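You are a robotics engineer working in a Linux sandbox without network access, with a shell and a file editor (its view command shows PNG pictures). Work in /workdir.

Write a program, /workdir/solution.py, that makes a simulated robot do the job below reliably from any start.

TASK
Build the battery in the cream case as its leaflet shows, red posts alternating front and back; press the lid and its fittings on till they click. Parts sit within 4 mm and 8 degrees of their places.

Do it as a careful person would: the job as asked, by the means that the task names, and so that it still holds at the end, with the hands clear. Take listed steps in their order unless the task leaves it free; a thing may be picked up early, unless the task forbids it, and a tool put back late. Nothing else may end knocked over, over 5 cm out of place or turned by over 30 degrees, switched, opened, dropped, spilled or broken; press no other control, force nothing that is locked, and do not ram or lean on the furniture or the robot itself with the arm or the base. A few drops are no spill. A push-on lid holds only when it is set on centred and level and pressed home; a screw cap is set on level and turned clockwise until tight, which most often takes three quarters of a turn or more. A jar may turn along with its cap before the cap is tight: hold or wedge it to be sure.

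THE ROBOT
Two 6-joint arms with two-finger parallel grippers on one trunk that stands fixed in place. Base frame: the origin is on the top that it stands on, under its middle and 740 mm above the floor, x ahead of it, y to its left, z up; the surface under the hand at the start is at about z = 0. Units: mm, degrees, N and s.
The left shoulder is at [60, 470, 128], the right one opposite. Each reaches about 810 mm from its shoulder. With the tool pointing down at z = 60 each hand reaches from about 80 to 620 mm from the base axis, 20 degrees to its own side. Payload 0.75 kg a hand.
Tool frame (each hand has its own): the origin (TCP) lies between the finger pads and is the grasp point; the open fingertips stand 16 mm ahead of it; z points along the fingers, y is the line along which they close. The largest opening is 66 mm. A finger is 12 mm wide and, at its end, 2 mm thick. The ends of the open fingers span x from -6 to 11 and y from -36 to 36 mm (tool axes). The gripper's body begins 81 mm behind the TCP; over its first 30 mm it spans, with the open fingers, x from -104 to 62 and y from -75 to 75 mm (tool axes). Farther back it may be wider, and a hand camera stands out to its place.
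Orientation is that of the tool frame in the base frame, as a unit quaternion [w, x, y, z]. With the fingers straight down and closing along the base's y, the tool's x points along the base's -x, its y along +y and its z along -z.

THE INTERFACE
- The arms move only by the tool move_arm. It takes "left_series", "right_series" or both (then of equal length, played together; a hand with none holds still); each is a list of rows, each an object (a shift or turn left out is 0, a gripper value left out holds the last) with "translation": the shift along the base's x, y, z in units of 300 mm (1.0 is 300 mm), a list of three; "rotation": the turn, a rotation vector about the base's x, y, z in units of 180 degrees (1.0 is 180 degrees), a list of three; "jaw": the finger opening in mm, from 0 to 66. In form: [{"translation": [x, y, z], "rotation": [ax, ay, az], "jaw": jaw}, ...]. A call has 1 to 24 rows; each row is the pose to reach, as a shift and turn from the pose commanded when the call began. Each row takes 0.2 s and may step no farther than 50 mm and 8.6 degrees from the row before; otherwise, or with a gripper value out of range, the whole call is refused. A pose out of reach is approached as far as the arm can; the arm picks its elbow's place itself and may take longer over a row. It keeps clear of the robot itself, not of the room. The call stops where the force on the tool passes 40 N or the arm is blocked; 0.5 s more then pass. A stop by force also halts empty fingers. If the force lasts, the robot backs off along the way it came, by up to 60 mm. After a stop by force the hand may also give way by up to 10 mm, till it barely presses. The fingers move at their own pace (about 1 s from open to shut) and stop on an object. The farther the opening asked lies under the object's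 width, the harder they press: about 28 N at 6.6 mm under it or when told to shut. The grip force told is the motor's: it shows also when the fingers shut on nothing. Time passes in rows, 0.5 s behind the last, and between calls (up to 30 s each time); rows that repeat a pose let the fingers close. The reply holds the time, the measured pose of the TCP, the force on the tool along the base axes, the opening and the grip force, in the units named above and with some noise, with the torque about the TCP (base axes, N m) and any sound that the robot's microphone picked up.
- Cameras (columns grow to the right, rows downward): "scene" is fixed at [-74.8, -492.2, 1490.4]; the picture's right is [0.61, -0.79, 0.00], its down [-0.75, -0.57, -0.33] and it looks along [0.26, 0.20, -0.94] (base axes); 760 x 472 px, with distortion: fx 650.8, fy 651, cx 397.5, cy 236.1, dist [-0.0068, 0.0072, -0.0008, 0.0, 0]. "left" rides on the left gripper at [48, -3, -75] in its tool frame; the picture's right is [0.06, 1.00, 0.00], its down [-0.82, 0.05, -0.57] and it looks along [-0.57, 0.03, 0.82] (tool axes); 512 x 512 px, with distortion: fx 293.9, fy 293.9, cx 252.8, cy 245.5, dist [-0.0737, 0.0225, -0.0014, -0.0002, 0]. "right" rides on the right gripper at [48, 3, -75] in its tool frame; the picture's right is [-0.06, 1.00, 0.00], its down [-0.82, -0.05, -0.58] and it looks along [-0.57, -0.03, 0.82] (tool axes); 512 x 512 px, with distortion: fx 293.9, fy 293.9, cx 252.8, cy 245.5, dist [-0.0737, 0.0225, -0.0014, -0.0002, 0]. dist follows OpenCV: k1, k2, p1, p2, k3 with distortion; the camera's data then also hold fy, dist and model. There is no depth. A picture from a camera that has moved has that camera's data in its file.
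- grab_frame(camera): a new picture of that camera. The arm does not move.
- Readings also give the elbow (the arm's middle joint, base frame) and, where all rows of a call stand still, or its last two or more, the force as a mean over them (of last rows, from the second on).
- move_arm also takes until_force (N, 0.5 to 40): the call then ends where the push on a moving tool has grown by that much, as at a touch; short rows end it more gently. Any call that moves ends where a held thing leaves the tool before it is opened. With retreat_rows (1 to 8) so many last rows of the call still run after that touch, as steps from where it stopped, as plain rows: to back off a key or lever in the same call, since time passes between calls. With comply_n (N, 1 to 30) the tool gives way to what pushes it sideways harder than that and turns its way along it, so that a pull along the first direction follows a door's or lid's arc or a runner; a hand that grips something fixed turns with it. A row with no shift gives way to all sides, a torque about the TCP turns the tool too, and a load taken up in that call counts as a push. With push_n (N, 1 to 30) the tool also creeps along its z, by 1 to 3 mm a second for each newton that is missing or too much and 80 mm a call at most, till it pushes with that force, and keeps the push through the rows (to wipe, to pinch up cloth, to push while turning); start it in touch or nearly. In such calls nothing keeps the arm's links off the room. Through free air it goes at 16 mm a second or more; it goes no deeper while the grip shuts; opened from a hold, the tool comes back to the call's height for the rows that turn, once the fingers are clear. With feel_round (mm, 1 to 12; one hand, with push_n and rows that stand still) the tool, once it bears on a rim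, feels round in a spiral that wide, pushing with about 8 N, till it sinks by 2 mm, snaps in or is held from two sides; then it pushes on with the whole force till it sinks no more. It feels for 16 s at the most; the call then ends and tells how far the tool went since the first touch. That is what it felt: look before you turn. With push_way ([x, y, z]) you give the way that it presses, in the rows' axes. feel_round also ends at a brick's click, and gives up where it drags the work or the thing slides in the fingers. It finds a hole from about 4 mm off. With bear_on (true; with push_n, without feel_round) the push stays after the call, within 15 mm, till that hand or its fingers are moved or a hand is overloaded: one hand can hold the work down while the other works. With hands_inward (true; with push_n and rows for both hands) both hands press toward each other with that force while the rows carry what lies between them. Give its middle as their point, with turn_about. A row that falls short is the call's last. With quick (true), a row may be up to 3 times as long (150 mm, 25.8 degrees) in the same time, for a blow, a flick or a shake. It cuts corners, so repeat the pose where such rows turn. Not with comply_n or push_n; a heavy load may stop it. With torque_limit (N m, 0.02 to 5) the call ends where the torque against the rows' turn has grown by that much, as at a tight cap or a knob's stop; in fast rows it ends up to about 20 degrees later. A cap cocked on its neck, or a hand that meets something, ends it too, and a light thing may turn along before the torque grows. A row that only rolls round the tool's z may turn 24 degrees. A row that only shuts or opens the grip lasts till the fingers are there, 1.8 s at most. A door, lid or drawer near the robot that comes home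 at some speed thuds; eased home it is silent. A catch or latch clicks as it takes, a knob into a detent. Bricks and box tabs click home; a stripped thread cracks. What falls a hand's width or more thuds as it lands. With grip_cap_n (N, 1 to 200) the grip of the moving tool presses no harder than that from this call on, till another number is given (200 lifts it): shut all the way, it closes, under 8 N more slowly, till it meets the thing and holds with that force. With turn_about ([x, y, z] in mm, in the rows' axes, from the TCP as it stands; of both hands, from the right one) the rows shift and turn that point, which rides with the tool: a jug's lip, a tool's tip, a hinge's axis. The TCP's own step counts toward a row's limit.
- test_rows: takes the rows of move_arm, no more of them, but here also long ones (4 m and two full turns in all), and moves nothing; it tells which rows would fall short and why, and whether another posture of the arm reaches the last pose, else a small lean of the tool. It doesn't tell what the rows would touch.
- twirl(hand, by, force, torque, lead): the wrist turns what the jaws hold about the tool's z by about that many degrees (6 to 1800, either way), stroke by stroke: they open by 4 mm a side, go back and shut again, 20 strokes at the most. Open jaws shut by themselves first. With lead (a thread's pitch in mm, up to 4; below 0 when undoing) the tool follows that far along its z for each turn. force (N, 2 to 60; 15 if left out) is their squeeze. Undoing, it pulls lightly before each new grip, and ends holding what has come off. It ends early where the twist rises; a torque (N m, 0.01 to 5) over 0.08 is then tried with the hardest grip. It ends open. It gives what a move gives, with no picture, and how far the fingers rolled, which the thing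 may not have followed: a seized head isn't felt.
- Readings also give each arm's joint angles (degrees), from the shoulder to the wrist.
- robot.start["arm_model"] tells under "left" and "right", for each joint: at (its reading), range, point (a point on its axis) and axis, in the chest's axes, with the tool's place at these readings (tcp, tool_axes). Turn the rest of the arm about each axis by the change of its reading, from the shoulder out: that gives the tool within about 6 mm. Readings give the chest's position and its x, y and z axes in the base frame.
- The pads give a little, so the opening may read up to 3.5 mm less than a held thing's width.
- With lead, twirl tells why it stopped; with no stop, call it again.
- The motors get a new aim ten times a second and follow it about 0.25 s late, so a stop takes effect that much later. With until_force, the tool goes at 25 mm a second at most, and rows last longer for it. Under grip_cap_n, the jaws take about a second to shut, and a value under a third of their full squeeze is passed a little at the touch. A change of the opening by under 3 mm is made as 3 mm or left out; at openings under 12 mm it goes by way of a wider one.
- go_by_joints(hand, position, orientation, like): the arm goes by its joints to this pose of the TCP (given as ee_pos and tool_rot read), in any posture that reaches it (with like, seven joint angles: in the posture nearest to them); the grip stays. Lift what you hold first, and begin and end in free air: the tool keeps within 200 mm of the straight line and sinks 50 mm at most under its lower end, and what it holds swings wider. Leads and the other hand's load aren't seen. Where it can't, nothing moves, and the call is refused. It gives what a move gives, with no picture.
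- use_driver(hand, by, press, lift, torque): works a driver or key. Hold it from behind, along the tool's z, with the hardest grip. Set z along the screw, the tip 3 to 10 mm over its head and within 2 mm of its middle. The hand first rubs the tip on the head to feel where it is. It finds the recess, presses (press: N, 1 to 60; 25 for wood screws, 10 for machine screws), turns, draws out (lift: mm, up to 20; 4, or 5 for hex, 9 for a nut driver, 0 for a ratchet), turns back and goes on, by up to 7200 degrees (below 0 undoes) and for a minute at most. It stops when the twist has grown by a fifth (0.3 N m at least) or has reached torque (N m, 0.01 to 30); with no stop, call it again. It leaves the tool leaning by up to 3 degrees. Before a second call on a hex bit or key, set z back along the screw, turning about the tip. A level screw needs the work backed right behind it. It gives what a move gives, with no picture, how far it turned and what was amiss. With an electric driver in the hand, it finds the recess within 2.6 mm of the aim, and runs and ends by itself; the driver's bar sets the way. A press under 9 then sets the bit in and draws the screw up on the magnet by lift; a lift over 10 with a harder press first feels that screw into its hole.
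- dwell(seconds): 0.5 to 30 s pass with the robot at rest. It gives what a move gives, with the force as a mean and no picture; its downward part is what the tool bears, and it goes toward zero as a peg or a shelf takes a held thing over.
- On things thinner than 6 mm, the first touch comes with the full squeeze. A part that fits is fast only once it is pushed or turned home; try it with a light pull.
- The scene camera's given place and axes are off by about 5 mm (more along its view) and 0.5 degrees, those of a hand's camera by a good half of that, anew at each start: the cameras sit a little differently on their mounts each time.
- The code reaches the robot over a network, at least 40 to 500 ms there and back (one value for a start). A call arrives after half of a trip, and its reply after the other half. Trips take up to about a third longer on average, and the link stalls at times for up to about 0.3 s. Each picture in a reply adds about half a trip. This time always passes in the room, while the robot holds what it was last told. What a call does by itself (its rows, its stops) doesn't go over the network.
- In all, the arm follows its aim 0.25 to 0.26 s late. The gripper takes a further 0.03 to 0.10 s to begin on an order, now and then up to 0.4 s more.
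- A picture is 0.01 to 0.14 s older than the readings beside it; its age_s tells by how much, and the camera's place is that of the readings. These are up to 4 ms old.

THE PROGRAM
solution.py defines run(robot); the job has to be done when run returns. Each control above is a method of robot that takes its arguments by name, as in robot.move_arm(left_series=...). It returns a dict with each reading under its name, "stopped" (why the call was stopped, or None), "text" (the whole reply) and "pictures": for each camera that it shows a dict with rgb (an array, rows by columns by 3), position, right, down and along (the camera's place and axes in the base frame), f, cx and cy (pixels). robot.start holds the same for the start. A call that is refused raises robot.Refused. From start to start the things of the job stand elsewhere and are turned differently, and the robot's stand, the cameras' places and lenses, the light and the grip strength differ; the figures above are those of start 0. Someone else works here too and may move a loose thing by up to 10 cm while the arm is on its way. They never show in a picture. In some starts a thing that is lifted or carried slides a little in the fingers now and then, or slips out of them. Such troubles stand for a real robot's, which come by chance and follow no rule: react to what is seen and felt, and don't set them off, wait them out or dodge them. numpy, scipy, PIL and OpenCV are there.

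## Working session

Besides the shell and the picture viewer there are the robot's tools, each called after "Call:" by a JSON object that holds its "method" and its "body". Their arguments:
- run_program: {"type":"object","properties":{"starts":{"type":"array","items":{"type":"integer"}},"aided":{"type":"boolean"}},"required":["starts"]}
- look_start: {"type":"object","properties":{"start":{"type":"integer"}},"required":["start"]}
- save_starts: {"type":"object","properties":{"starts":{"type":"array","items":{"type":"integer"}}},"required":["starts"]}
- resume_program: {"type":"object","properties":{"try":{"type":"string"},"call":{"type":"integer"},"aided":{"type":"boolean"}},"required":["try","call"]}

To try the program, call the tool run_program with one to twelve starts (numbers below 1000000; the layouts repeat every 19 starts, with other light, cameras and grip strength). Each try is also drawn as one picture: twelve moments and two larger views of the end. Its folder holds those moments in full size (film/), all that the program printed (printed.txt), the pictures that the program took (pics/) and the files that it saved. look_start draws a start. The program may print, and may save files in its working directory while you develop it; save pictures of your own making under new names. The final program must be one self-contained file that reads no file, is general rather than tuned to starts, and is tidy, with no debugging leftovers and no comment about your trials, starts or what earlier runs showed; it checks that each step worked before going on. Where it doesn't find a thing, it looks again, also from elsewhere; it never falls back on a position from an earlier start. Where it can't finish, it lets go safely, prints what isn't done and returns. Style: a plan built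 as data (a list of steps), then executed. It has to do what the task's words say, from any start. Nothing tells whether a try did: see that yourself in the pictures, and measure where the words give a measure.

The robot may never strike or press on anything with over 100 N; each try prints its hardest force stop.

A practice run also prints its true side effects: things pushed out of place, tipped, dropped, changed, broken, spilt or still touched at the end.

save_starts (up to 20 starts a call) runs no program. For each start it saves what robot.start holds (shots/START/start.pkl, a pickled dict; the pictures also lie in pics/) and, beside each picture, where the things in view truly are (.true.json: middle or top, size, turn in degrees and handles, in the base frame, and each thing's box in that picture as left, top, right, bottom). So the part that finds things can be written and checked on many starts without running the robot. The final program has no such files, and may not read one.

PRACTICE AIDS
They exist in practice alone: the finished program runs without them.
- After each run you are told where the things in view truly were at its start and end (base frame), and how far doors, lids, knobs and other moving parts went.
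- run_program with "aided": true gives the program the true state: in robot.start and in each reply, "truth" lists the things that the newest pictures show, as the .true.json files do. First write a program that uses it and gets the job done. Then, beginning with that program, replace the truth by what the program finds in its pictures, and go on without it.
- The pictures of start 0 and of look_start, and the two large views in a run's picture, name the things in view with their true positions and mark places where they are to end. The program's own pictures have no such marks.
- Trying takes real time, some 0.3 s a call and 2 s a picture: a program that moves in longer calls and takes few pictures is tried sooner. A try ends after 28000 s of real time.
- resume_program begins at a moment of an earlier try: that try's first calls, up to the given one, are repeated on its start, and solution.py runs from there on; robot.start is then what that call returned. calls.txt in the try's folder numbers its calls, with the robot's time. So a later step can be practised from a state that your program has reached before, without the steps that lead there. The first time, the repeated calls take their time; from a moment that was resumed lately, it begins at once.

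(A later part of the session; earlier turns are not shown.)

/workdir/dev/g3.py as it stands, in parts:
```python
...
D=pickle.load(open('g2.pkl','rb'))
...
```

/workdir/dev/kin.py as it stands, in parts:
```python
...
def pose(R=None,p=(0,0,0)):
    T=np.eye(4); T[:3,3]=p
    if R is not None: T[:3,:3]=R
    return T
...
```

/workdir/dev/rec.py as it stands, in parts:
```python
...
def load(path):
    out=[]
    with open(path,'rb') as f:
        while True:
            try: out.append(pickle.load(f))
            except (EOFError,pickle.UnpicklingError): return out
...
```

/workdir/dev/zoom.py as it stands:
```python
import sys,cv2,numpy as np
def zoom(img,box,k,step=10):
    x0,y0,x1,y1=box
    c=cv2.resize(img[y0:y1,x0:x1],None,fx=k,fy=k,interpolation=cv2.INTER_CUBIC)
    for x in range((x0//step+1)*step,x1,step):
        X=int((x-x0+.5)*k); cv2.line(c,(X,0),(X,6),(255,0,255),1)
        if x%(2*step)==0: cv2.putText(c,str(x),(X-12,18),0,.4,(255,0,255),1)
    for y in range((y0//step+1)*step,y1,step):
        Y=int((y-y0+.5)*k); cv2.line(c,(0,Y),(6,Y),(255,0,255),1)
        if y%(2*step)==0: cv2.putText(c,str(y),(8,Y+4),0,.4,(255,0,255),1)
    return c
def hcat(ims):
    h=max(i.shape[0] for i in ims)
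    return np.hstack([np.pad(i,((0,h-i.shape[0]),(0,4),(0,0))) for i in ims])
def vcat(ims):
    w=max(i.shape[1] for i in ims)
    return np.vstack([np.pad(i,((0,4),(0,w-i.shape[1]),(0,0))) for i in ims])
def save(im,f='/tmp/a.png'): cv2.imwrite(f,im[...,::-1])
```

```bash
cd /workdir && cat dev/vis.py dev/geo.py dev/arm.py
```

```text
import numpy as np, cv2
from kin import *
def inv(T):
    return pose(T[:3,:3].T,-T[:3,:3].T@T[:3,3])
def twist(v): return pose(Rot.from_rotvec(v[3:]).as_matrix(),v[:3])
def untwist(T): return np.r_[T[:3,3],Rot.from_matrix(T[:3,:3]).as_rotvec()]
def app(T,P): return np.asarray(P)@T[:3,:3].T+T[:3,3]
class View:
    def __init__(s,p):
        s.rgb=p['rgb']; s.f=np.array([p['f'],p.get('fy',p['f'])]); s.c=np.array([p['cx'],p['cy']]); s.d=np.array(p['dist'],float)
        R=np.array([p['right'],p['down'],p['along']],float).T; u,_,vt=np.linalg.svd(R)
        s.T=pose(u@vt,p['position']); s.img=s.rgb.astype(np.float32); s.h,s.w=s.rgb.shape[:2]
    def proj(s,P):
        z=np.maximum(P[...,2],1.); x=P[...,0]/z; y=P[...,1]/z; r=np.minimum(x*x+y*y,4); k1,k2,p1,p2,k3=s.d
        g=1+r*(k1+r*(k2+r*k3))
        return np.stack([x*g+2*p1*x*y+p2*(r+2*x*x),y*g+p1*(r+2*y*y)+2*p2*x*y],-1)*s.f+s.c
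    def rays(s,uv):
        K=np.array([[s.f[0],0,s.c[0]],[0,s.f[1],s.c[1]],[0,0,1]])
        n=cv2.undistortPoints(np.array(uv,float).reshape(-1,1,2),K,s.d).reshape(-1,2)
        return np.c_[n,np.ones(len(n))]
def sample(img,uv):
    sh=uv.shape[:-1]; m=uv.reshape(sh[0],-1,2).astype(np.float32)
    o=cv2.remap(img,m[...,0],m[...,1],cv2.INTER_LINEAR,borderMode=cv2.BORDER_REPLICATE)
    return o.reshape(sh+img.shape[2:])

ANY=(0.,0,0); BRIGHT=(.577,.577,.577); DARK=(-.577,-.577,-.577)
RED=(.816,-.408,-.408); GREEN=(-.408,.816,-.408); BLUE=(-.707,0,.707); YELLOW=(.408,.408,-.816); GREY=(.3,-.81,.51)
class Shape:
    """solids hide; strokes are matched. A stroke point: place, tangent, outward, hue (inside minus outside), weight"""
    def __init__(s): s.boxes=[];s.cyls=[];s.rows=[];s.flanks=[]
    def add(s,P,t,o,hue,w):
        n=len(P); s.rows.append(np.c_[P,np.broadcast_to(t,(n,3)),np.broadcast_to(o,(n,3)),np.broadcast_to(hue,(n,3)),np.full(n,w)])
    def line(s,a,b,out,n,hue=ANY,w=1.):
        a=np.array(a,float);b=np.array(b,float); u=(np.arange(n)[:,None]+1)/(n+1)
        s.add(a+u*(b-a),(b-a)/np.linalg.norm(b-a),out,hue,w)
    def rect(s,x0,x1,y0,y1,z,n,hue=ANY,w=1.):
        for y,o in ((y0,-1),(y1,1)): s.line((x0,y,z),(x1,y,z),(0,o,0),n[0],hue,w)
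        for x,o in ((x0,-1),(x1,1)): s.line((x,y0,z),(x,y1,z),(o,0,0),n[1],hue,w)
    def uprights(s,x0,x1,y0,y1,z0,z1,n,hue=ANY,w=1.):
        for x,ox in ((x0,-1),(x1,1)):
            for y,oy in ((y0,-1),(y1,1)): s.line((x,y,z0),(x,y,z1),(ox,oy,0),n,hue,w)
    def ring(s,x,y,z,r,n,hue=ANY,w=1.):
        a=(np.arange(n)+.5)*2*np.pi/n; o=np.c_[np.cos(a),np.sin(a),0*a]
        s.add(o*r+[x,y,z],np.c_[-o[:,1],o[:,0],0*a],o,hue,w)
    def flank(s,x,y,r,z0,z1,n,hue=ANY,w=1.): s.flanks.append((x,y,r,z0,z1,n,hue,w))
    def box(s,x0,x1,y0,y1,z0,z1): s.boxes.append(((x0,y0,z0),(x1,y1,z1)))
    def cyl(s,x,y,r,z0,z1): s.cyls.append((x,y,r,z0,z1))
    def strokes(s,eye):
        rows=list(s.rows)
        for x,y,r,z0,z1,n,hue,w in s.flanks:
            d=np.hypot(eye[0]-x,eye[1]-y); mid=np.arctan2(eye[1]-y,eye[0]-x); half=np.arccos(min(r/max(d,1e-6),1))
            for a in (mid-half,mid+half):
                o=np.array([np.cos(a),np.sin(a),0]); z=z0+(z1-z0)*(np.arange(n)+1)/(n+1)
                rows.append(np.c_[np.full(n,x+r*o[0]),np.full(n,y+r*o[1]),z,np.tile(np.r_[0,0,1,o,hue,w*(d>1.5*r)],(n,1))])
        return np.vstack(rows)
    def hides(s,eye,P,grow=-.2,reach=1.):
        D=P-eye; D=np.where(np.abs(D)<1e-9,1e-9,D); out=np.zeros(len(P),bool)
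        if s.boxes:
            B=np.array(s.boxes,float); a=(B[:,0]-grow-eye)/D[:,None]; b=(B[:,1]+grow-eye)/D[:,None]
            t0=np.minimum(a,b).max(2); t1=np.maximum(a,b).min(2); out|=((t0<t1)&(t0<reach)&(t1>0)).any(1)
        if s.cyls:
            C=np.array(s.cyls,float); e=eye[:2]-C[:,:2]; A=(D[:,:2]**2).sum(1)[:,None]; Bq=D[:,:2]@e.T
            disc=Bq*Bq-A*((e*e).sum(1)-(C[:,2]+grow)**2); rt=np.sqrt(np.maximum(disc,0))
            a=(C[:,3]-grow-eye[2])/D[:,2:]; b=(C[:,4]+grow-eye[2])/D[:,2:]
            t0=np.maximum((-Bq-rt)/A,np.minimum(a,b)); t1=np.minimum((-Bq+rt)/A,np.maximum(a,b))
            out|=((disc>0)&(t0<t1)&(t0<reach)&(t1>0)).any(1)
        return out
def outline(view,shape,T,others=(),mask=None,full=False):
    eye=inv(T)[:3,3]; S=shape.strokes(eye); P=app(T,S[:,:3]); uv=view.proj(P)
    t=view.proj(P+.1*S[:,3:6]@T[:3,:3].T)-uv; ln=np.linalg.norm(t,axis=1)+1e-9; n=np.c_[t[:,1],-t[:,0]]/ln[:,None]
    o=((view.proj(P+.1*S[:,6:9]@T[:3,:3].T)-uv)*n).sum(1); n*=np.where(o<0,-1,1)[:,None]
    ok=(P[:,2]>20)&(uv>3).all(1)&(uv<[view.w-4,view.h-4]).all(1)&(S[:,12]>0)&(ln*P[:,2]/view.f[0]>.02)
    ok&=~shape.hides(eye,S[:,:3])
    for sh,To in others:
        Ti=inv(To); ok&=~sh.hides(Ti[:3,3],app(Ti,P),grow=1.)
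    if mask is not None:
        i=np.clip(uv.round().astype(int),0,[view.w-1,view.h-1]); ok&=~mask[i[:,1],i[:,0]]
    hue=S[:,9:12].copy()
    coloured=np.abs(hue.sum(1))<.1
    inner=shape.hides(eye,S[:,:3]+.7*S[:,6:9]+0,grow=0,reach=9.)
    if full: return S,uv,n,hue,ok
    return S[ok],uv[ok],n[ok],hue[ok]
def profiles(view,uv,n,hue,L,step=.5):
    d=np.arange(-L-1,L+1+step/2,step); t=np.c_[-n[:,1],n[:,0]]
    pts=uv[:,None]+d[None,:,None]*n[:,None]
    I=sum(sample(view.img,pts+k*t[:,None]) for k in (-1.,0,1.))/3
    I=cv2.GaussianBlur(I,(7,1),.6/step)
    k=int(round(1/step)); G=(I[:,:-2*k]-I[:,2*k:])/2; lum=I[:,k:-k].mean(2)
    free=~hue.any(1); g=np.where(free[:,None],np.linalg.norm(G,axis=2),(G*hue[:,None]).sum(2))
    return d[k:-k],g,lum
def nearest(view,uv,n,hue,L,sig):
    d,g,lum=profiles(view,uv,n,hue,L)
    c=g[:,1:-1]; rel=c/(lum[:,1:-1]+30); peak=(c>=g[:,:-2])&(c>g[:,2:])&(rel>.012)
    q=np.where(peak,rel/(rel+.05)*np.exp(-.5*(d[1:-1]/sig)**2),0); j=q.argmax(1); i=np.arange(len(j))
    a,b,c=g[i,j],g[i,j+1],g[i,j+2]
    off=d[j+1]+.25*(a-c)/np.minimum(a-2*b+c,-1e-6)
    r=np.maximum(rel[i,j],0); return off,np.where(q[i,j]>0,r/(r+.03),0)
def jac(view,S,n,T):
    P=app(T,S[:,:3]); uv=view.proj(P)
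    g=np.stack([((view.proj(P+.01*T[:3,k])-uv)*n).sum(1)/.01 for k in range(3)],1)
    return np.c_[g,np.cross(S[:,:3],g)]
def refine(view,shape,T,T0=None,cov=None,others=(),mask=None,sigs=(4,3,2,1.5,1,1)):
    info=np.linalg.inv(cov) if cov is not None else np.eye(6)*1e-3
    if T0 is None: T0=T
    for sig in sigs:
        S,uv,n,hue=outline(view,shape,T,others,mask)
        if len(S)<6: return T,0,None
        off,w=nearest(view,uv,n,hue,int(2*sig+1),sig); J=jac(view,S,n,T); e=untwist(inv(T0)@T); x=np.zeros(6)
        for it in range(3):
            W=w*S[:,12]/(1+((off-J@x)/(.6*sig))**2)**2
            H=J.T@(W[:,None]*J)+info; x=np.linalg.solve(H,J.T@(W*off)-info@e)
        T=T@twist(x)
    return T,float((S[:,12]*w*(np.abs(off-J@x)<1)).sum()/S[:,12].sum()),np.linalg.inv(H)
def search(view,shape,T,cov,others=(),mask=None,n=1500):
    rng=np.random.default_rng(0)
    S,uv,nr,hue=outline(view,shape,T,others,mask)
    if len(S)<6: return T
    k=rng.permutation(len(S))[:160]; S,nr,hue=S[k],nr[k],hue[k]; free=~hue.any(1)
    C=np.linalg.cholesky(cov); mean=np.zeros(6); A=np.eye(6)
    for blur in (3,2,1.5,1):
        I=cv2.GaussianBlur(view.img,(0,0),blur); nrm=blur/(I.mean(2,keepdims=True)+30)/8
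        gx=cv2.Sobel(I,-1,1,0)*nrm; gy=cv2.Sobel(I,-1,0,1)*nrm
        Z=mean+rng.standard_normal((n,6))@A.T; Z[0]=mean; X=Z@C.T
        P=np.einsum('kij,nj->kni',Rot.from_rotvec(X[:,3:]).as_matrix(),S[:,:3])+X[:,None,:3]
        u=view.proj(app(T,P)); a=sample(gx,u); b=sample(gy,u)
        gn=a*nr[:,:1]+b*nr[:,1:]; gt=np.linalg.norm(b*nr[:,:1]-a*nr[:,1:],axis=2)
        g=np.where(free,np.linalg.norm(gn,axis=2)-gt,(gn*hue).sum(2)-.3*gt); g=np.maximum(g,0)
        sc=(g/(g+.06))@S[:,12]/S[:,12].sum()-.004*(Z*Z).sum(1)
        top=Z[np.argsort(-sc)[:15]]; mean=top[:3].mean(0); D=top-mean
        A=np.linalg.cholesky(D.T@D/len(D)*.6+A@A.T*.03+1e-6*np.eye(6))
    return T@twist(C@top[0])
def draw(view,shape,T,k=3,others=(),mask=None,pad=15):
    S,uv,n,hue=outline(view,shape,T,others,mask)
    if len(S)==0: return view.rgb.copy()
    lo=np.maximum(uv.min(0)-pad,0).astype(int); hi=np.minimum(uv.max(0)+pad,[view.w,view.h]).astype(int)
    im=cv2.resize(view.rgb[lo[1]:hi[1],lo[0]:hi[0]],None,fx=k,fy=k,interpolation=cv2.INTER_CUBIC)
    off,w=nearest(view,uv,n,hue,3,1)
    for u,o,ww in zip(uv,off,w):
        p=((u-lo+.5)*k-.5)*16; cv2.circle(im,(int(p[0]),int(p[1])),18,(0,255,0) if ww>0 and abs(o)<1 else (255,0,255),-1,cv2.LINE_AA,4)
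    return im
from vis import *
from rec import load
from zoom import *
np.set_printoptions(precision=2,suppress=True,linewidth=170)
def fingers(view):
    g=cv2.GaussianBlur(view.img,(0,0),1.5); m=((g.max(2)<75)&(g.max(2)-g.min(2)<14)).astype(np.uint8); m[:180]=0
    return cv2.dilate(m,np.ones((7,7)))>0
def case(L=171,W=82,pitch=28,dv=2.4,wall=2.5,H=92):
    s=Shape(); s.rect(-L/2,L/2,-W/2,W/2,H,(40,20),BRIGHT); s.box(-L/2,L/2,-W/2,W/2,0,H)
    for i in range(6):
        x=(i-2.5)*pitch; s.rect(x-pitch/2+dv/2,x+pitch/2-dv/2,-W/2+wall,W/2-wall,H,(6,16),DARK)
    s.rect(-L/2,L/2,-W/2,W/2,0,(20,10)); s.uprights(-L/2,L/2,-W/2,W/2,0,H,10)
    return s
def lid(L=178,W=89,H=25,top=39,rl=172,ry0=-8,ry1=18,hy=5,hr=5,pitch=28,ty=-24,tr=13,th=10,ex=14,ey=-26,er=8.5,eh=5,ez=33,tx=70):
    s=Shape(); s.box(-L/2,L/2,-W/2,W/2,0,H); s.box(-rl/2,rl/2,ry0,ry1,0,top); s.cyl(ex,ey,er,0,ez)
    s.rect(-L/2,L/2,-W/2,W/2,H,(30,15)); s.rect(-L/2,L/2,-W/2,W/2,0,(30,15)); s.rect(-rl/2,rl/2,ry0,ry1,top,(30,6)); s.uprights(-L/2,L/2,-W/2,W/2,0,H,5)
    for i in range(6): s.ring((i-2.5)*pitch,hy,top,hr,16,DARK)
    s.ring(-tx,ty,H+.3,tr,24,RED); s.ring(tx,ty,H+.3,tr,24,tuple(-np.array(BLUE))); s.ring(-tx,ty,H+.3,th,20,tuple(-np.array(RED)))
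    s.ring(ex,ey,ez,er,20); s.ring(ex,ey,ez,eh,16,DARK)
    return s
def pack(T=23,pw=71.5,ph=74,sw=74,sh=77,st=20,py=24,bw=15,bt=22,b0=79,b1=85,cr=7,c1=89,pr=4,p1=102.5,tr=2.6,sgn=1):
    s=Shape(); s.box(-T/2,T/2,-pw/2,pw/2,0,ph); s.box(-st/2,st/2,-sw/2,sw/2,0,sh)
    s.uprights(-T/2,T/2,-pw/2,pw/2,0,ph,12); s.rect(-T/2,T/2,-pw/2,pw/2,0,(5,14))
    for x,o in ((-st/2,-1),(st/2,1)): s.line((x,-14,sh),(x,14,sh),(o,0,0),10,BRIGHT)
    for y,hue in ((sgn*py,RED),(-sgn*py,ANY)):
        s.box(-bt/2,bt/2,y-bw/2,y+bw/2,b0,b1); s.cyl(0,y,cr,b1,c1); s.cyl(0,y,pr,c1,p1)
        s.rect(-bt/2,bt/2,y-bw/2,y+bw/2,b1,(8,6)); s.rect(-bt/2,bt/2,y-bw/2,y+bw/2,b0,(8,6),hue)
        s.ring(0,y,c1,cr,16); s.ring(0,y,p1,pr,14); s.ring(0,y,104,tr,10,BRIGHT); s.flank(0,y,pr,c1,p1,6)
    return s
def link(L=46,W=17,H=10,hp=28,hr=5):
    s=Shape(); s.box(-L/2,L/2,-W/2,W/2,0,H); s.rect(-L/2,L/2,-W/2,W/2,H,(16,7)); s.rect(-L/2,L/2,-W/2,W/2,0,(16,7)); s.uprights(-L/2,L/2,-W/2,W/2,0,H,3)
    for x in (-hp/2,hp/2): s.ring(x,0,H,hr,24,DARK)
    return s
def calib(fn,dims,free,obs,iters=8):
    # obs: list of [view,T]
    dims=dict(dims); nf=len(free)
    for sig in (3,3,2,2,1.5,1.5,1,1,1,1)[:iters+2]:
        N=nf+6*len(obs); H=np.eye(N)*1e-3; b=np.zeros(N); sh=fn(**dims); shs=[fn(**{**dims,k:dims[k]+.01}) for k in free]
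        for i,(v,T) in enumerate(obs):
            S,uv,n,hue,ok=outline(v,sh,T,mask=v.mask,full=True); eye=inv(T)[:3,3]
            Jd=np.stack([((v.proj(app(T,s2.strokes(eye)[:,:3]))-uv)*n).sum(1)/.01 for s2 in shs],1)[ok]
            S,uv,n,hue=S[ok],uv[ok],n[ok],hue[ok]; off,w=nearest(v,uv,n,hue,int(2*sig+1),sig)
            J=np.zeros((len(S),N)); J[:,:nf]=Jd; J[:,nf+6*i:nf+6*i+6]=jac(v,S,n,T); W=w/(1+(off/(.7*sig))**2)**2
            H+=J.T@(W[:,None]*J); b+=J.T@(W*off)
        x=np.linalg.solve(H+np.diag([2.]*nf+[0]*(N-nf)),b)
        for j,k in enumerate(free): dims[k]+=x[j]
        for i,o in enumerate(obs): o[1]=o[1]@twist(x[nf+6*i:nf+6*i+6])
    sd=np.sqrt(np.diag(np.linalg.inv(H)))[:nf]*.4
    print({k:(round(dims[k],2),round(s,2)) for k,s in zip(free,sd)}); return dims
def defaults(fn):
    import inspect; return {k:p.default for k,p in inspect.signature(fn).parameters.items()}
def world(x,y,yaw,z=0): return pose(rz(np.radians(yaw)),[x,y,z])
def camcov(T,t,r):
    # camera error about the TCP, as seen in the object's frame
    Ti=inv(T); c=app(Ti,[0,-5,89.]); K=np.array([[0,-c[2],c[1]],[c[2],0,-c[0]],[-c[1],c[0],0]])
    A=np.block([[np.eye(3),K],[np.zeros((3,3)),np.eye(3)]]); return A@np.diag([t*t]*3+[np.radians(r)**2]*3)@A.T
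import os; os.environ['OPENBLAS_NUM_THREADS']='1'
from vis import *
def skew(p): return np.array([[0,-p[2],p[1]],[p[2],0,-p[0]],[-p[1],p[0],0]])
def adj(T): R=T[:3,:3]; return np.block([[R,skew(T[:3,3])@R],[np.zeros((3,3)),R]])
OFFS=[(0,0,0),(0,0,0),(59.55,0,300),(0,0,300),(0,0,0),(0,0,0)]; TURN=[rz,ry,ry,rz,ry,rz]
def sigma():
    s=np.tile([.3,.3,.3,.1,.1,.1],(7,1)); s[0,:5]=3,3,1.5,.3,.3; s[1,3]=.3
    for j,(k,v) in enumerate(zip((5,4,4,5,4,5),(1.2,.7,.7,3,2,3))): s[j,k]=v
    s[6]=3,3,4,.3,.3,.3; s[:,3:]=np.radians(s[:,3:]); return s.ravel()
class Cal:
    def __init__(s,h,start):
        s.h=h; s.C=inv(Tof(start,h))@View(start['pictures'][h]).T; s.x=np.zeros(42)
    def chain(s,q):
        T=pose(p=SH[s.h]); F=[]
        for j in range(6):
            T=T@pose(p=OFFS[j])@twist(s.x[6*j:6*j+6]); F.append(T); T=T@pose(TURN[j](q[j]))
        tool=T@pose(p=(0,0,199.75)); F.append(tool@s.C@twist(s.x[36:])); return tool,F
    def tool(s,Tread,q): return s.chain(q)[0]@inv(fk(s.h,q))@Tread
    def cam(s,Tcam,q):
        T=s.tool(Tcam@inv(s.C),q)@s.C@twist(s.x[36:]); return T
    def solve(s,obs,W,iters=6):
        sg=np.r_[sigma(),50,50,.3]; y=np.zeros(3); W0=W
        for it in range(iters):
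            H=np.diag(sg**-2.); b=-np.r_[s.x,y]/sg**2; es=[]
            for Tcam,q,T,cov in obs:
                F=s.chain(q)[1]; e=untwist(inv(W)@s.cam(Tcam,q)@T); Wi=inv(W)
                J=np.c_[np.hstack([adj(Wi@f) for f in F]),-np.eye(6)[:,[0,1,5]]]; A=np.linalg.inv(cov); m=e@A@e; es.append(m)
                w=1/(1+m/(12*4**max(0,4-it))); H+=w*J.T@A@J; b-=w*J.T@A@e
            d=np.linalg.solve(H,b); s.x+=d[:42]; y+=d[42:]; W=W@twist([d[42],d[43],0,0,0,d[44]])
        s.P=np.linalg.inv(H); return W,np.array(es)
```

```bash
cd /workdir && cat solution.py dev/g2.py dev/g5.py dev/g4.py dev/zoom.py dev/mont.py dev/util.py; ls shots/0 shots/0/pics; cat shots/0/pics/000_scene.true.json | head -c 3000
```

```text
import sys; sys.path.insert(0,'/workdir/dev')
from rec import *
np.set_printoptions(precision=2,suppress=True,linewidth=170)
def run(robot):
    rb=Rec(robot); L=Mover(rb,'left'); M=Mover(rb,'right')
    c=[t for t in robot.start['truth'] if 'case' in t['name']][0]; C=np.array(c['centre'])+[0,0,46]
    L.joints(pose(ori(-20),[300,400,300])); M.joints(pose(ori(0),[280,-300,300]))
    rng=np.random.default_rng(1)
    for A,n in ((M,36),(L,14)):
        k=0
        while k<n:
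            R=ori(rng.uniform(-180,180),0); R=Rot.from_rotvec(np.r_[rng.normal(0,.15,2),0]).as_matrix()@R
            a=np.radians(rng.uniform(10,38)); ax=R@np.array([-np.sin(a),rng.uniform(-.15,.15),np.cos(a)])
            T=pose(R,C-rng.uniform(170,330)*ax-R@np.array([48,3,-75.]))
            q=ik(A.h,T)
            if q is None or (q<LO+.1).any() or (q>HI-.1).any() or q[2]<0.45 or T[2,3]<165 or T[0,3]>440 or np.hypot(T[0,3],T[1,3])<170: continue
            if A is M and T[1,3]>0: continue
            try: A.joints(T)
            except robot.Refused as e: continue
            k+=1; rb.grab_frame(camera=A.h)
            if k%6==0:
                for d in ([10,0,0],[0,0,0],[0,10,0],[0,0,0],[0,0,10],[0,0,0]):
                    A.line(pose(T[:3,:3],T[:3,3]+d)); rb.grab_frame(camera=A.h)
        A.joints(pose(ori(0),[300,400 if A is L else -400,250]))
        for w in (50,35,20,0,66):
            A.line(A.cmd,jaw=w); rb.grab_frame(camera=A.h)
    # left gripper seen from the right hand
    M.joints(pose(ori(90,60),[280,-130,300]))
    for yaw in (0,-45,-90,-135,-179):
        L.joints(pose(ori(yaw),[280,110,260])); rb.grab_frame(camera='right')
    L.line(L.cmd,jaw=20); rb.grab_frame(camera='right')
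    L.joints(pose(ori(-90),[280,110,260])); rb.grab_frame(camera='right')
from geo import *
import pickle,sys
CASE=case(170.6,81.64,28,2.89,2.72,92)
out={}
for s,W in ((6,world(262,-135,-92)),(9,world(273,-110,-90)),(14,world(257,-99,-93))):
    L=load(f'../runs/005_start{s}/log.pkl'); rows=[]; prev={'left':None,'right':None}
    for i,(n,k,r) in enumerate(L):
        if n!='grab_frame': continue
        h=k['camera']; rd=L[i-1][2]
        if L[i-1][0]=='move_arm' and 'jaw' in L[i-1][1][list(L[i-1][1])[0]][0]: continue
        if i>len(L)-17: continue
        v=View(r['pictures'][h]); m=fingers(v); T0=inv(v.T)@W; c=camcov(T0,6,3.5)
        best=None
        for tr in range(3):
            T=search(v,CASE,T0,c*(1+.5*tr),mask=m,n=3000+tr*2000); T,sc,cv=refine(v,CASE,T,T0,c,mask=m)
            if best is None or sc>best[1]: best=T,sc,cv
            if sc>.75: break
        T,sc,cv=best
        rows.append(dict(i=i,h=h,q=qof(rd,h),T=T,sc=sc,cov=cv,Tt=Tof(rd,h),C=inv(Tof(rd,h))@v.T,qp=qof(L[i-3][2],h) if 'time' in L[i-3][2] else qof(L[i-2][2],h),call=L[i-1][0],n=len(outline(v,CASE,T,mask=m)[0])))
    out[s]=(W,rows); print(s,np.round([r['sc'] for r in rows],2))
pickle.dump(out,open('g2.pkl','wb'))
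from arm import *
from geo import *
import pickle
D=pickle.load(open('g2.pkl','rb')); out={}
for s,(W,rows) in D.items():
    L=load(f'../runs/005_start{s}/log.pkl')
    for h in ('right','left'):
        c=Cal(h,L[0][2]); obs=[(r['Tt']@r['C'],r['q'],r['T'],r['cov']*.3+camcov(r['T'],.2,.05)) for r in rows if r['h']==h and r['sc']>.78]
        W2,es=c.solve(obs,W,8); print(s,h,np.median(es).round(1),untwist(inv(W)@W2)[:2],c.x[36:39],np.sqrt(np.diag(c.P))[36:39]); out[s,h]=(c,W2)
pickle.dump(out,open('g5.pkl','wb'))
L=load('../runs/005_start6/log.pkl'); ims=[r['pictures']['right']['rgb'] for n,k,r in L[-14:] if n=='grab_frame']
ims=[zoom((255*(i/255.)**.55).astype(np.uint8),(130,130,380,512),2,20) for i in ims[-7:]]
save(vcat([hcat([ims[0],ims[2],ims[6]])]))
import os; os.environ['OPENBLAS_NUM_THREADS']='1'
from geo import *
import pickle
from g3 import frames
D=pickle.load(open('g2.pkl','rb'))
def tool(h,q,x,tau):
    q=q+np.radians(x[:6]+x[12:18]*tau)
    B=pose(rx(np.radians(x[21]))@ry(np.radians(x[22])),SH[h]+x[18:21])
    R=rz(q[0])@rx(np.radians(x[26]))@ry(q[1]); p=R@[59.55,x[27],300+x[23]]
    R=R@rx(np.radians(x[28]))@ry(q[2]); p=p+R@[0,0,300+x[24]]
    R=R@rz(q[3])@rx(np.radians(x[29]))@ry(q[4])@rz(q[5])
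    return B@pose(R,p+R@[0,0,199.75+x[25]])
def run(rows,W,h,use,show=False):
    rows=[r for r in rows if r['h']==h and r['sc']>.78]; tau=[frames(h,r['q']) for r in rows]
    sig=np.r_[[4]*6,[4]*3,[.3]*3,[1e-4]*18,.3,.3,.3]
    for k,(ix,s) in dict(comp=([13,14,15,16],.5),base=([18,19,20],4),tilt=([21,22],.5),len=([23,24],3),tl=([25],3),skew=([26,28,29],.5),free=([30,31,32],10)).items():
        if k in use: sig[ix]=s
    Ls=[np.linalg.inv(np.linalg.cholesky(r['cov']*.3+camcov(r['T'],.2,.05))) for r in rows]
    pre=[r['Tt']@inv(fk(h,r['q'])) for r in rows]
    def res(x):
        Wc=W@pose(rz(np.radians(x[32])),[x[30],x[31],0]); M=twist(np.r_[x[6:9],np.radians(x[9:12])])
        return np.array([L@untwist(inv(r['T'])@inv(p@tool(h,r['q'],x,t)@r['C']@M)@Wc) for r,L,t,p in zip(rows,Ls,tau,pre)])
    x=np.zeros(33); ix=np.where(sig>1e-3)[0]
    for it in range(8):
        e=res(x)
        if it in(0,3): J=np.stack([(res(x+1e-3*np.eye(33)[k])-e)/1e-3 for k in ix],-1)
        w=1/(1+(e**2).sum(1)/(12 if it>1 else 1e4))
        H=np.einsum('n,nik,nil->kl',w,J,J)+np.diag(sig[ix]**-2.); x[ix]-=np.linalg.solve(H,np.einsum('n,nik,ni->k',w,J,e)+x[ix]/sig[ix]**2)
    e=res(x); c=np.log(1+(e**2).sum(1)/12)*12
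    print(h,use.ljust(22),'cost %.0f prior %.0f med %.2f'%(c.sum(),((x/sig)**2).sum(),np.median(c)),'off',x[:6],'cam',x[6:9],'extra',x[[i for i in ix if i>11]])
    return x
if __name__=='__main__':
  X={}
  for s,(W,rows) in D.items():
    print('start',s)
    for use in ('','free','comp','base','len','tilt','skew','base tilt len comp skew'): x=run(rows,W,'right',use)
    for use in ('','base','comp','base comp'): run(rows,W,'left',use)
import sys,cv2,numpy as np
def zoom(img,box,k,step=10):
    x0,y0,x1,y1=box
    c=cv2.resize(img[y0:y1,x0:x1],None,fx=k,fy=k,interpolation=cv2.INTER_CUBIC)
    for x in range((x0//step+1)*step,x1,step):
        X=int((x-x0+.5)*k); cv2.line(c,(X,0),(X,6),(255,0,255),1)
        if x%(2*step)==0: cv2.putText(c,str(x),(X-12,18),0,.4,(255,0,255),1)
    for y in range((y0//step+1)*step,y1,step):
        Y=int((y-y0+.5)*k); cv2.line(c,(0,Y),(6,Y),(255,0,255),1)
        if y%(2*step)==0: cv2.putText(c,str(y),(8,Y+4),0,.4,(255,0,255),1)
    return c
def hcat(ims):
    h=max(i.shape[0] for i in ims)
    return np.hstack([np.pad(i,((0,h-i.shape[0]),(0,4),(0,0))) for i in ims])
def vcat(ims):
    w=max(i.shape[1] for i in ims)
    return np.vstack([np.pad(i,((0,4),(0,w-i.shape[1]),(0,0))) for i in ims])
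def save(im,f='/tmp/a.png'): cv2.imwrite(f,im[...,::-1])
import sys
from PIL import Image, ImageDraw
def mont(files,out,cols=3,size=600,crop=None):
    ims=[]
    for f in files:
        im=Image.open(f).convert('RGB')
        if crop: im=im.crop(crop)
        im=im.resize((size,int(size*im.size[1]/im.size[0])),Image.LANCZOS)
        ImageDraw.Draw(im).text((4,4),f.split('/')[-1],fill=(255,0,255)); ims.append(im)
    h=max(i.size[1] for i in ims)
    W=Image.new('RGB',(cols*size,h*((len(ims)+cols-1)//cols)))
    for i,im in enumerate(ims): W.paste(im,((i%cols)*size,(i//cols)*h))
    W.save(out)
if __name__=='__main__':
    mont(sys.argv[3:],'/tmp/a.png',int(sys.argv[1]),int(sys.argv[2]))
import numpy as np, cv2, pickle, json
from scipy.spatial.transform import Rotation as Rot
def Kd(p): return np.array([[p['f'],0,p['cx']],[0,p.get('fy',p['f']),p['cy']],[0,0,1.]]), np.array(p['dist'],float)
def camR(p): return np.array([p['right'],p['down'],p['along']],float).T
def ray(p,uv):
    K,d=Kd(p); n=cv2.undistortPoints(np.array(uv,float).reshape(-1,1,2),K,d).reshape(-1,2)
    v=np.c_[n,np.ones(len(n))]@camR(p).T
    return v/np.linalg.norm(v,axis=1,keepdims=True)
def onz(p,uv,z=0):
    v=ray(p,uv); o=np.array(p['position'],float)
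    return o+v*((z-o[2])/v[:,2:3])
def tri(ps,uvs):
    A=np.zeros((3,3));b=np.zeros(3)
    for p,uv in zip(ps,uvs):
        v=ray(p,uv)[0];M=np.eye(3)-np.outer(v,v);A+=M;b+=M@np.array(p['position'],float)
    return np.linalg.solve(A,b)
def start(s): return pickle.load(open(f'/workdir/shots/{s}/start.pkl','rb'))
shots/0:
pics
start.pkl

shots/0/pics:
000_left.json
000_left.png
000_left.true.json
000_right.json
000_right.png
000_right.true.json
000_scene.json
000_scene.png
000_scene.true.json
{"time_s": 0.0, "things": [{"name": "empty battery case", "centre": [275.0, -175.0, 46.0], "size": [171.0, 82.0, 92.0], "yaw": 134.0, "tilt": 0, "foot_top_z": [0.0, 92.0], "box": [349, 226, 428, 278]}, {"name": "plate pack", "centre": [135.0, 11.0, 52.0], "size": [23.0, 74.0, 104.0], "yaw": 5.0, "tilt": 0, "foot_top_z": [0.0, 104.0], "box": [271, 237, 307, 269]}, {"name": "plate pack", "centre": [123.0, -147.0, 52.0], "size": [23.0, 74.0, 104.0], "yaw": -129.0, "tilt": 0, "foot_top_z": [0.0, 104.0], "box": [320, 284, 356, 308]}, {"name": "plate pack", "centre": [478.0, 116.0, 52.0], "size": [23.0, 74.0, 104.0], "yaw": -80.0, "tilt": 0, "foot_top_z": [0.0, 104.0], "box": [334, 104, 358, 146]}, {"name": "plate pack", "centre": [389.0, 160.0, 52.0], "size": [23.0, 74.0, 104.0], "yaw": 165.0, "tilt": 0, "foot_top_z": [0.0, 104.0], "box": [297, 121, 324, 161]}, {"name": "plate pack", "centre": [188.0, 138.0, 52.0], "size": [23.0, 74.0, 104.0], "yaw": 1.0, "tilt": 0, "foot_top_z": [0.0, 104.0], "box": [246, 189, 281, 223]}, {"name": "plate pack", "centre": [480.0, -10.0, 52.0], "size": [23.0, 74.0, 104.0], "yaw": -16.0, "tilt": 0, "foot_top_z": [0.0, 104.0], "box": [373, 132, 398, 171]}, {"name": "cell link", "centre": [95.0, -219.0, 5.0], "size": [46.0, 17.0, 10.0], "yaw": 26.0, "tilt":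 0, "foot_top_z": [0.0, 10.0], "box": [350, 317, 362, 339]}, {"name": "cell link", "centre": [418.0, -360.0, 5.0], "size": [46.0, 17.0, 10.0], "yaw": -117.0, "tilt": 0, "foot_top_z": [0.0, 10.0], "box": [482, 250, 495, 266]}, {"name": "cell link", "centre": [312.0, -440.0, 5.0], "size": [46.0, 17.0, 10.0], "yaw": 144.0, "tilt": 0, "foot_top_z": [0.0, 10.0], "box": [479, 304, 500, 318]}, {"name": "cell link", "centre": [221.0, -627.0, 5.0], "size": [46.0, 17.0, 10.0], "yaw": -164.0, "tilt": 0, "foot_top_z": [0.0, 10.0], "box": [528, 381, 542, 404]}, {"name": "cell link", "centre": [321.0, -568.0, 5.0], "size": [46.0, 17.0, 10.0], "yaw": -22.0, "tilt": 0, "foot_top_z": [0.0, 10.0], "box": [527, 332, 548, 349]}, {"name": "terminal pillar", "centre": [529.0, -457.0, 20.0], "size": [16.0, 16.0, 40.0], "yaw": 108.0, "tilt": 0, "foot_top_z": [0.0, 40.0], "box": [543, 237, 552, 248]}, {"name": "terminal pillar", "centre": [239.0, -439.0, 20.0], "size": [16.0, 16.0, 40.0], "yaw": 45.0, "tilt": 0, "foot_top_z": [0.0, 40.0], "box": [467, 329, 476, 339]}, {"name": "blue battery lid", "centre": [436.0, -189.0, 20.0], "size": [178.0, 89.0, 39.0], "yaw": -85.0, "tilt": 0, "foot_top_z": [0.0, 39.0], "box": [393, 176, 475, 226]}, {"name": "yellow vent strip", "centre": [241.0, -344.0, 10.0], "size": [78.0, 18.0, 20.0], "yaw": 80.0, "tilt": 0, "foot_top_z": [0.0, 20.0], "box": [424, 295, 439, 315]}]}
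```

View /workdir/start0/pics/000_scene.png

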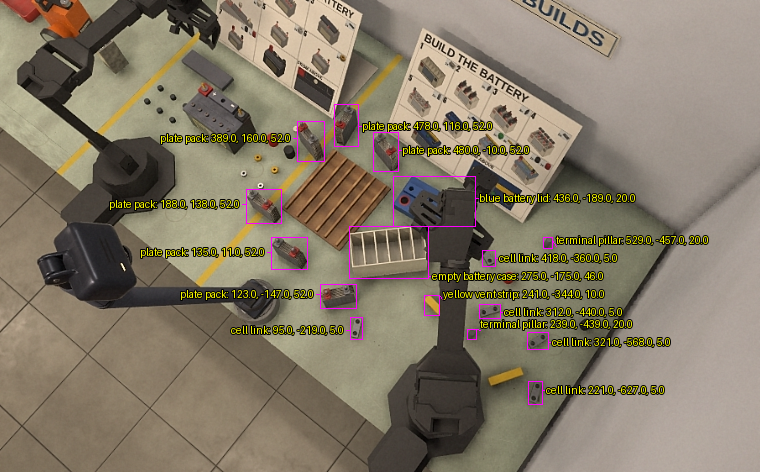

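View /workdir/start0/pics/000_right.png

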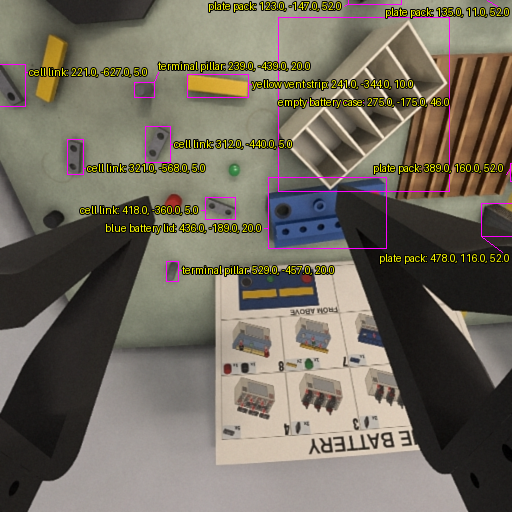

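```bash
cd /workdir/dev && cat g3.py | head -30; cat > f1.py <<'E'
from geo import *
for s in (6,9,14):
    L=load(f'../runs/005_start{s}/log.pkl'); h='right'
    cmd=Tof(L[0][2],h); qp=qof(L[0][2],h); rows=[]
    for n,k,r in L[1:]:
        if n=='go_by_joints' and k['hand']==h:
            o=k['orientation']; cmd=pose(Rot.from_quat([o[1],o[2],o[3],o[0]]).as_matrix(),k['position'])
        elif n=='move_arm' and h+'_series' in k:
            w=k[h+'_series'][-1]; cmd=pose(Rot.from_rotvec(np.array(w['rotation'])*np.pi).as_matrix()@cmd[:3,:3],cmd[:3,3]+np.array(w['translation'])*300)
        else: continue
        q=qof(r,h); qc=ik(h,cmd); qr=ik(h,Tof(r,h))
        e=np.degrees((qr-qc+np.pi)%(2*np.pi)-np.pi)
        T=fk(h,q); rt=np.hypot(*(T[:2,3]-SH[h][:2])); el=np.hypot(*(np.array(r[h+'_elbow'])[:2]-SH[h][:2]))*np.sign(np.sin(q[1]+.196)); w=T[:3,3]-199.75*T[:3,2]; rw=np.hypot(*(w[:2]-SH[h][:2]))
        rows.append((n[0],e,np.degrees(q-qp),el,rw,np.degrees(q-qr),r['time'])); qp=q
    print(s)
    if s==14:
        for x in rows[:32]: print(x[0],x[1],np.round(x[2]),int(x[3]),int(x[4]),x[6])
    E=np.array([x[1] for x in rows if x[0]=='g']); D=np.array([x[2] for x in rows if x[0]=='g']); el=np.array([x[3] for x in rows if x[0]=='g']); rw=np.array([x[4] for x in rows if x[0]=='g'])
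    for j in range(6):
        ok=np.abs(D[:,j])>2; sg=np.sign(D[:,j]); lev=(rw if j==1 else rw-el)/300
        A=np.c_[sg,lev,sg*lev,np.ones(len(sg))] if j in(1,2) else np.c_[sg,np.ones(len(sg))]
        x=np.linalg.lstsq(A[ok],E[ok,j],rcond=None)[0]; print(j,x,(A@x-E[:,j])[ok].std().round(3))
    print(np.std([x[5] for x in rows],0))
E
python f1.py
```

```text
import os; os.environ['OPENBLAS_NUM_THREADS']='1'
from geo import *
import pickle
from scipy.optimize import least_squares
D=pickle.load(open('g2.pkl','rb'))
def frames(h,q):
    R0=rz(q[0]); R1=R0@ry(q[1]); e=SH[h]+R1@[59.55,0,300]; R2=R1@ry(q[2]); w=e+R2@[0,0,300]; R3=R2@rz(q[3]); R4=R3@ry(q[4]); R5=R4@rz(q[5])
    pts=[SH[h],SH[h],e,w,w,w]; axs=[R0[:,2],R1[:,1],R2[:,1],R3[:,2],R4[:,1],R5[:,2]]
    m=[(1,.8,SH[h]+R1@[20,0,205]),(2,.32,e+R2@[0,0,105]),(3,.41,e+R2@[0,0,250]),(4,.12,w+R4@[0,0,45]),(5,.7,w+R5@[-10,0,80])]
    return np.array([sum(np.cross(c-pts[j],[0,0,-9.81*k])@axs[j] for i,k,c in m if i>=j)/1000 for j in range(6)])
def run(rows,W,h,mode,verbose=False):
    rows=[r for r in rows if r['h']==h and r['sc']>.75]
    tau=np.array([frames(h,r['q']) for r in rows]); sg=np.array([np.tanh((r['q']-r['qp'])/.003) for r in rows])
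    def pred(x,j):
        r=rows[j]; dq=np.radians(x[:6]+x[6:12]*tau[j]*('c' in mode)+x[12:18]*sg[j]*('b' in mode)+x[27:33]*np.tanh(tau[j]/.03)*('g' in mode))
        Tt=r['Tt']@inv(fk(h,r['q']))@fk(h,r['q']+dq)
        return Tt,Tt@r['C']@twist(np.r_[x[18:21],np.radians(x[21:24])])
    def res(x,raw=False):
        Wc=W@pose(rz(np.radians(x[26])),[x[24],x[25],0]); o=[]
        for j,r in enumerate(rows):
            Tt,Tc=pred(x,j); meas=Wc@inv(r['T']); 
            if raw:
                X=meas@inv(Tc)@Tt; o.append(np.r_[X[:3,3]-Tt[:3,3],np.degrees(Rot.from_matrix(X[:3,:3]@Tt[:3,:3].T).as_rotvec())]); continue
            e=untwist(inv(r['T'])@inv(Tc)@Wc); c=r['cov']*.3+camcov(r['T'],.4,.15)
            o.append(np.linalg.solve(np.linalg.cholesky(c),e))
        if raw: return np.array(o)
        return np.r_[np.ravel(o),x/np.r_[[5]*6,[1]*6,[1]*6,[4]*3,[.4]*3,.4,.4,.4,[1]*6]]
    s=least_squares(res,np.zeros(33),loss='soft_l1'); x=s.x; e=res(x,True)
    print(h,mode,'cost',round(s.cost/len(rows),2),'rms',np.sqrt((e**2).mean(0)))
    print('   off',x[:6],'comp',x[6:12],'bl',x[12:18],'g',x[27:33],'\n   cam',x[18:24],'W',x[24:27])
6
0 [-0.24 -0.11] 0.592
1 [-2.58 -1.39  1.59  2.54] 1.424
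2 [ 25.12 -29.52 -25.91  29.51] 1.355
3 [-0.19 -0.07] 0.153
4 [-0.3   0.15] 0.605
5 [-0.44  0.22] 1.252
[0.04 0.06 0.08 0.07 0.09 0.07]
9
0 [-0.18 -0.06] 0.218
1 [-1.82 -0.41  0.93  1.31] 0.671
2 [  8.52 -11.32  -9.11  11.6 ] 0.683
3 [-0.15 -0.07] 0.162
4 [-0.29  0.04] 0.378
5 [-0.32  0.08] 0.561
[0.04 0.06 0.07 0.06 0.07 0.05]
14
g [-0.1   1.04 -0.01 -0.01  0.28 -0.22] [  2.  -3.  14.  -0. -11.   1.] -8 284 2.9
g [-0.05  0.28  0.22 -0.25  0.33 -0.26] [ 33.  13.   3.   5. -22.  28.] 58 357 4.4
g [ 0.13  0.27  0.85 -0.05 -0.19  0.25] [ -15.   14.  -29.    0.   18. -126.] 129 424 6.9
g [-0.11  0.4   0.65  0.11  0.18 -0.22] [ 12.   8.  -5. -10.  -1. 190.] 166 463 10.2
g [-0.56  1.8  -0.48  0.23  0.54  0.49] [ 17. -45.  52.  -4. -25. -47.] -61 237 12.4
g [ 0.21  0.4   0.69  0.26 -0.09  0.46] [  -8.   43.  -64.   -8.   39. -205.] 158 438 15.9
g [ 0.06  1.37 -0.06  0.03  0.21 -0.55] [ -1. -21.  36.   8. -16. 164.] 53 351 18.9
m [0.03 0.82 0.59 0.08 0.21 0.02] [-2.  0.  0.  0. -0. -1.] 53 351 19.8
m [-0.37  1.36 -0.08  0.19  0.18 -0.49] [1. 0. 0. 0. 0. 1.] 52 351 20.7
m [-0.29  0.27  0.79  0.09 -0.06 -0.42] [ 0.  1. -1.  0.  0.  0.] 56 354 21.6
m [ 0.08  1.39 -0.07  0.13  0.3  -0.05] [ 0. -1.  1.  0.  0.  0.] 52 351 22.5
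m [ 0.07  1.01  1.03  0.18 -0.26 -0.07] [ 0. -0. -1.  0.  1. -0.] 52 350 23.4
m [ 0.    1.31 -0.14  0.08  0.28 -0.28] [-0.  0.  1.  0. -1. -0.] 52 350 24.3
g [ 0.13  0.03  1.21 -0.07 -0.28 -0.42] [ -8.  22. -17.  10.  -3. 108.] 160 459 26.6
g [ 0.14  1.53  0.27  0.09 -0.03  0.44] [  -5.   -6.    9.   -6.   -3. -204.] 131 431 30.1
g [ 0.06  1.67 -0.21 -0.47  0.36  0.34] [ -8.  -6.   6.  12.  -1. -10.] 100 400 31.2
g [-0.15  1.56  0.67  0.21  0.14 -0.31] [ 5. -0. -4. -3.  2. 55.] 99 398 32.9
g [-0.13  0.67  0.24  0.11  0.41  0.43] [   1.   24.  -33.   -6.   14. -148.] 209 502 35.7
g [ 0.23  1.96 -0.33 -0.14  0.46 -0.2 ] [ -4. -14.  27.   4.  -9.  82.] 149 450 37.6
m [0.04 0.76 0.92 0.01 0.07 0.21] [-1.  0. -1.  0.  0. -1.] 150 450 38.5
m [-0.25  1.87 -0.22 -0.18  0.57 -0.27] [ 1. -0.  1.  0. -0.  1.] 149 449 39.4
m [-0.07  0.18  1.14 -0.19 -0.29 -0.16] [ 1.  0. -1.  0. -0.  1.] 150 450 40.3
m [ 0.22  1.73  0.11 -0.1   0.11  0.13] [-0. -0.  2.  0. -0. -0.] 148 448 41.2
m [ 0.25  1.49  1.08 -0.15 -0.38 -0.  ] [ 0. -0. -1.  0.  2.  0.] 148 448 42.1
m [ 0.21  1.59  0.15 -0.08  0.09  0.12] [ 0.  0.  1.  0. -2.  0.] 148 448 43.0
g [ 0.19  1.27 -0.14 -0.25  0.33  0.34] [ -6. -23.  14.   5.  -7. -52.] 29 326 44.6
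g [-0.07  0.11  1.02  0.01 -0.31 -0.44] [  8.  10.  -4.  -8.   6. 114.] 82 381 47.0
g [-0.28  1.04  0.06  0.46  0.21 -0.41] [ 12. -15.  24.  -8. -25.  55.] 3 301 48.6
g [ 0.27  0.2   0.85  0.08 -0.09  0.12] [ -0.  14. -11.  -1.  11. -38.] 74 370 50.0
g [ 0.09  1.17  0.03 -0.03  0.23 -0.11] [-1.  0.  2.  7. -3. 64.] 74 369 51.7
g [ 0.21  0.34  0.7  -0.14  0.03  0.36] [ -24.    2.  -18.    3.   12. -189.] 84 383 55.0
m [ 0.13  0.11  1.09 -0.32 -0.27  0.15] [-1.  1. -1.  0.  0. -1.] 91 389 55.9
0 [-0.17 -0.01] 0.096
1 [-0.24  0.58 -0.3   0.09] 0.193
2 [ 1.98 -4.33 -2.41  4.74] 0.229
3 [-0.16  0.  ] 0.133
4 [-0.17  0.02] 0.218
5 [-0.28  0.03] 0.14
[0.04 0.05 0.08 0.06 0.08 0.07]
```

```bash
cd /workdir/dev && python - <<'E'
import json,glob
for s in (14,6,9):
    seen={}
    for c in ('scene','right','left'):
        for t in json.load(open(f'../shots/{s}/pics/000_{c}.true.json'))['things']:
            seen[t['name'],tuple(t['centre'])]=t
    print(s); print('; '.join(f"{k[0].split()[-1]} {[int(v) for v in k[1]]} {int(t['yaw'])}" for k,t in seen.items()))
E
```

```text
14
case [257, -99, 46] -93; pack [282, 201, 60] -88; pack [172, 82, 52] 95; pack [101, -72, 52] 121; pack [159, 272, 52] 175; pack [124, 172, 52] 166; pack [434, 11, 52] -86; link [363, -438, 5] -72; link [439, -251, 5] -56; link [248, -454, 5] -48; link [455, -393, 5] -134; link [370, -286, 5] -88; pillar [352, -104, 20] -125; pillar [221, -393, 20] -169; lid [433, -110, 20] -90; strip [106, -174, 10] 163
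6
case [262, -135, 46] -92; pack [459, 145, 52] 10; pack [167, 89, 52] -35; pack [140, -181, 52] -164; pack [161, 242, 52] 59; pack [480, 51, 52] -162; pack [241, 13, 52] 97; link [385, -261, 5] 160; link [352, -324, 5] 16; link [58, -191, 5] -30; link [170, 7, 5] -100; link [206, -532, 5] -11; pillar [228, -285, 20] 47; pillar [185, -471, 20] -9; lid [460, -120, 20] -93; strip [142, -60, 10] -21
9
case [273, -110, 46] -90; pack [106, 186, 52] -139; pack [181, 112, 56] 102; pack [232, 242, 52] -80; pack [396, 249, 56] -179; pack [453, 170, 52] -174; pack [175, -56, 52] -47; link [371, -309, 5] -118; link [259, -420, 5] -89; link [449, -393, 5] 8; link [231, -516, 5] 41; pillar [449, -327, 20] 87; pillar [200, -351, 20] 155; lid [411, -115, 20] 85; strip [283, -267, 10] -136; strip [156, -266, 10] -97
```

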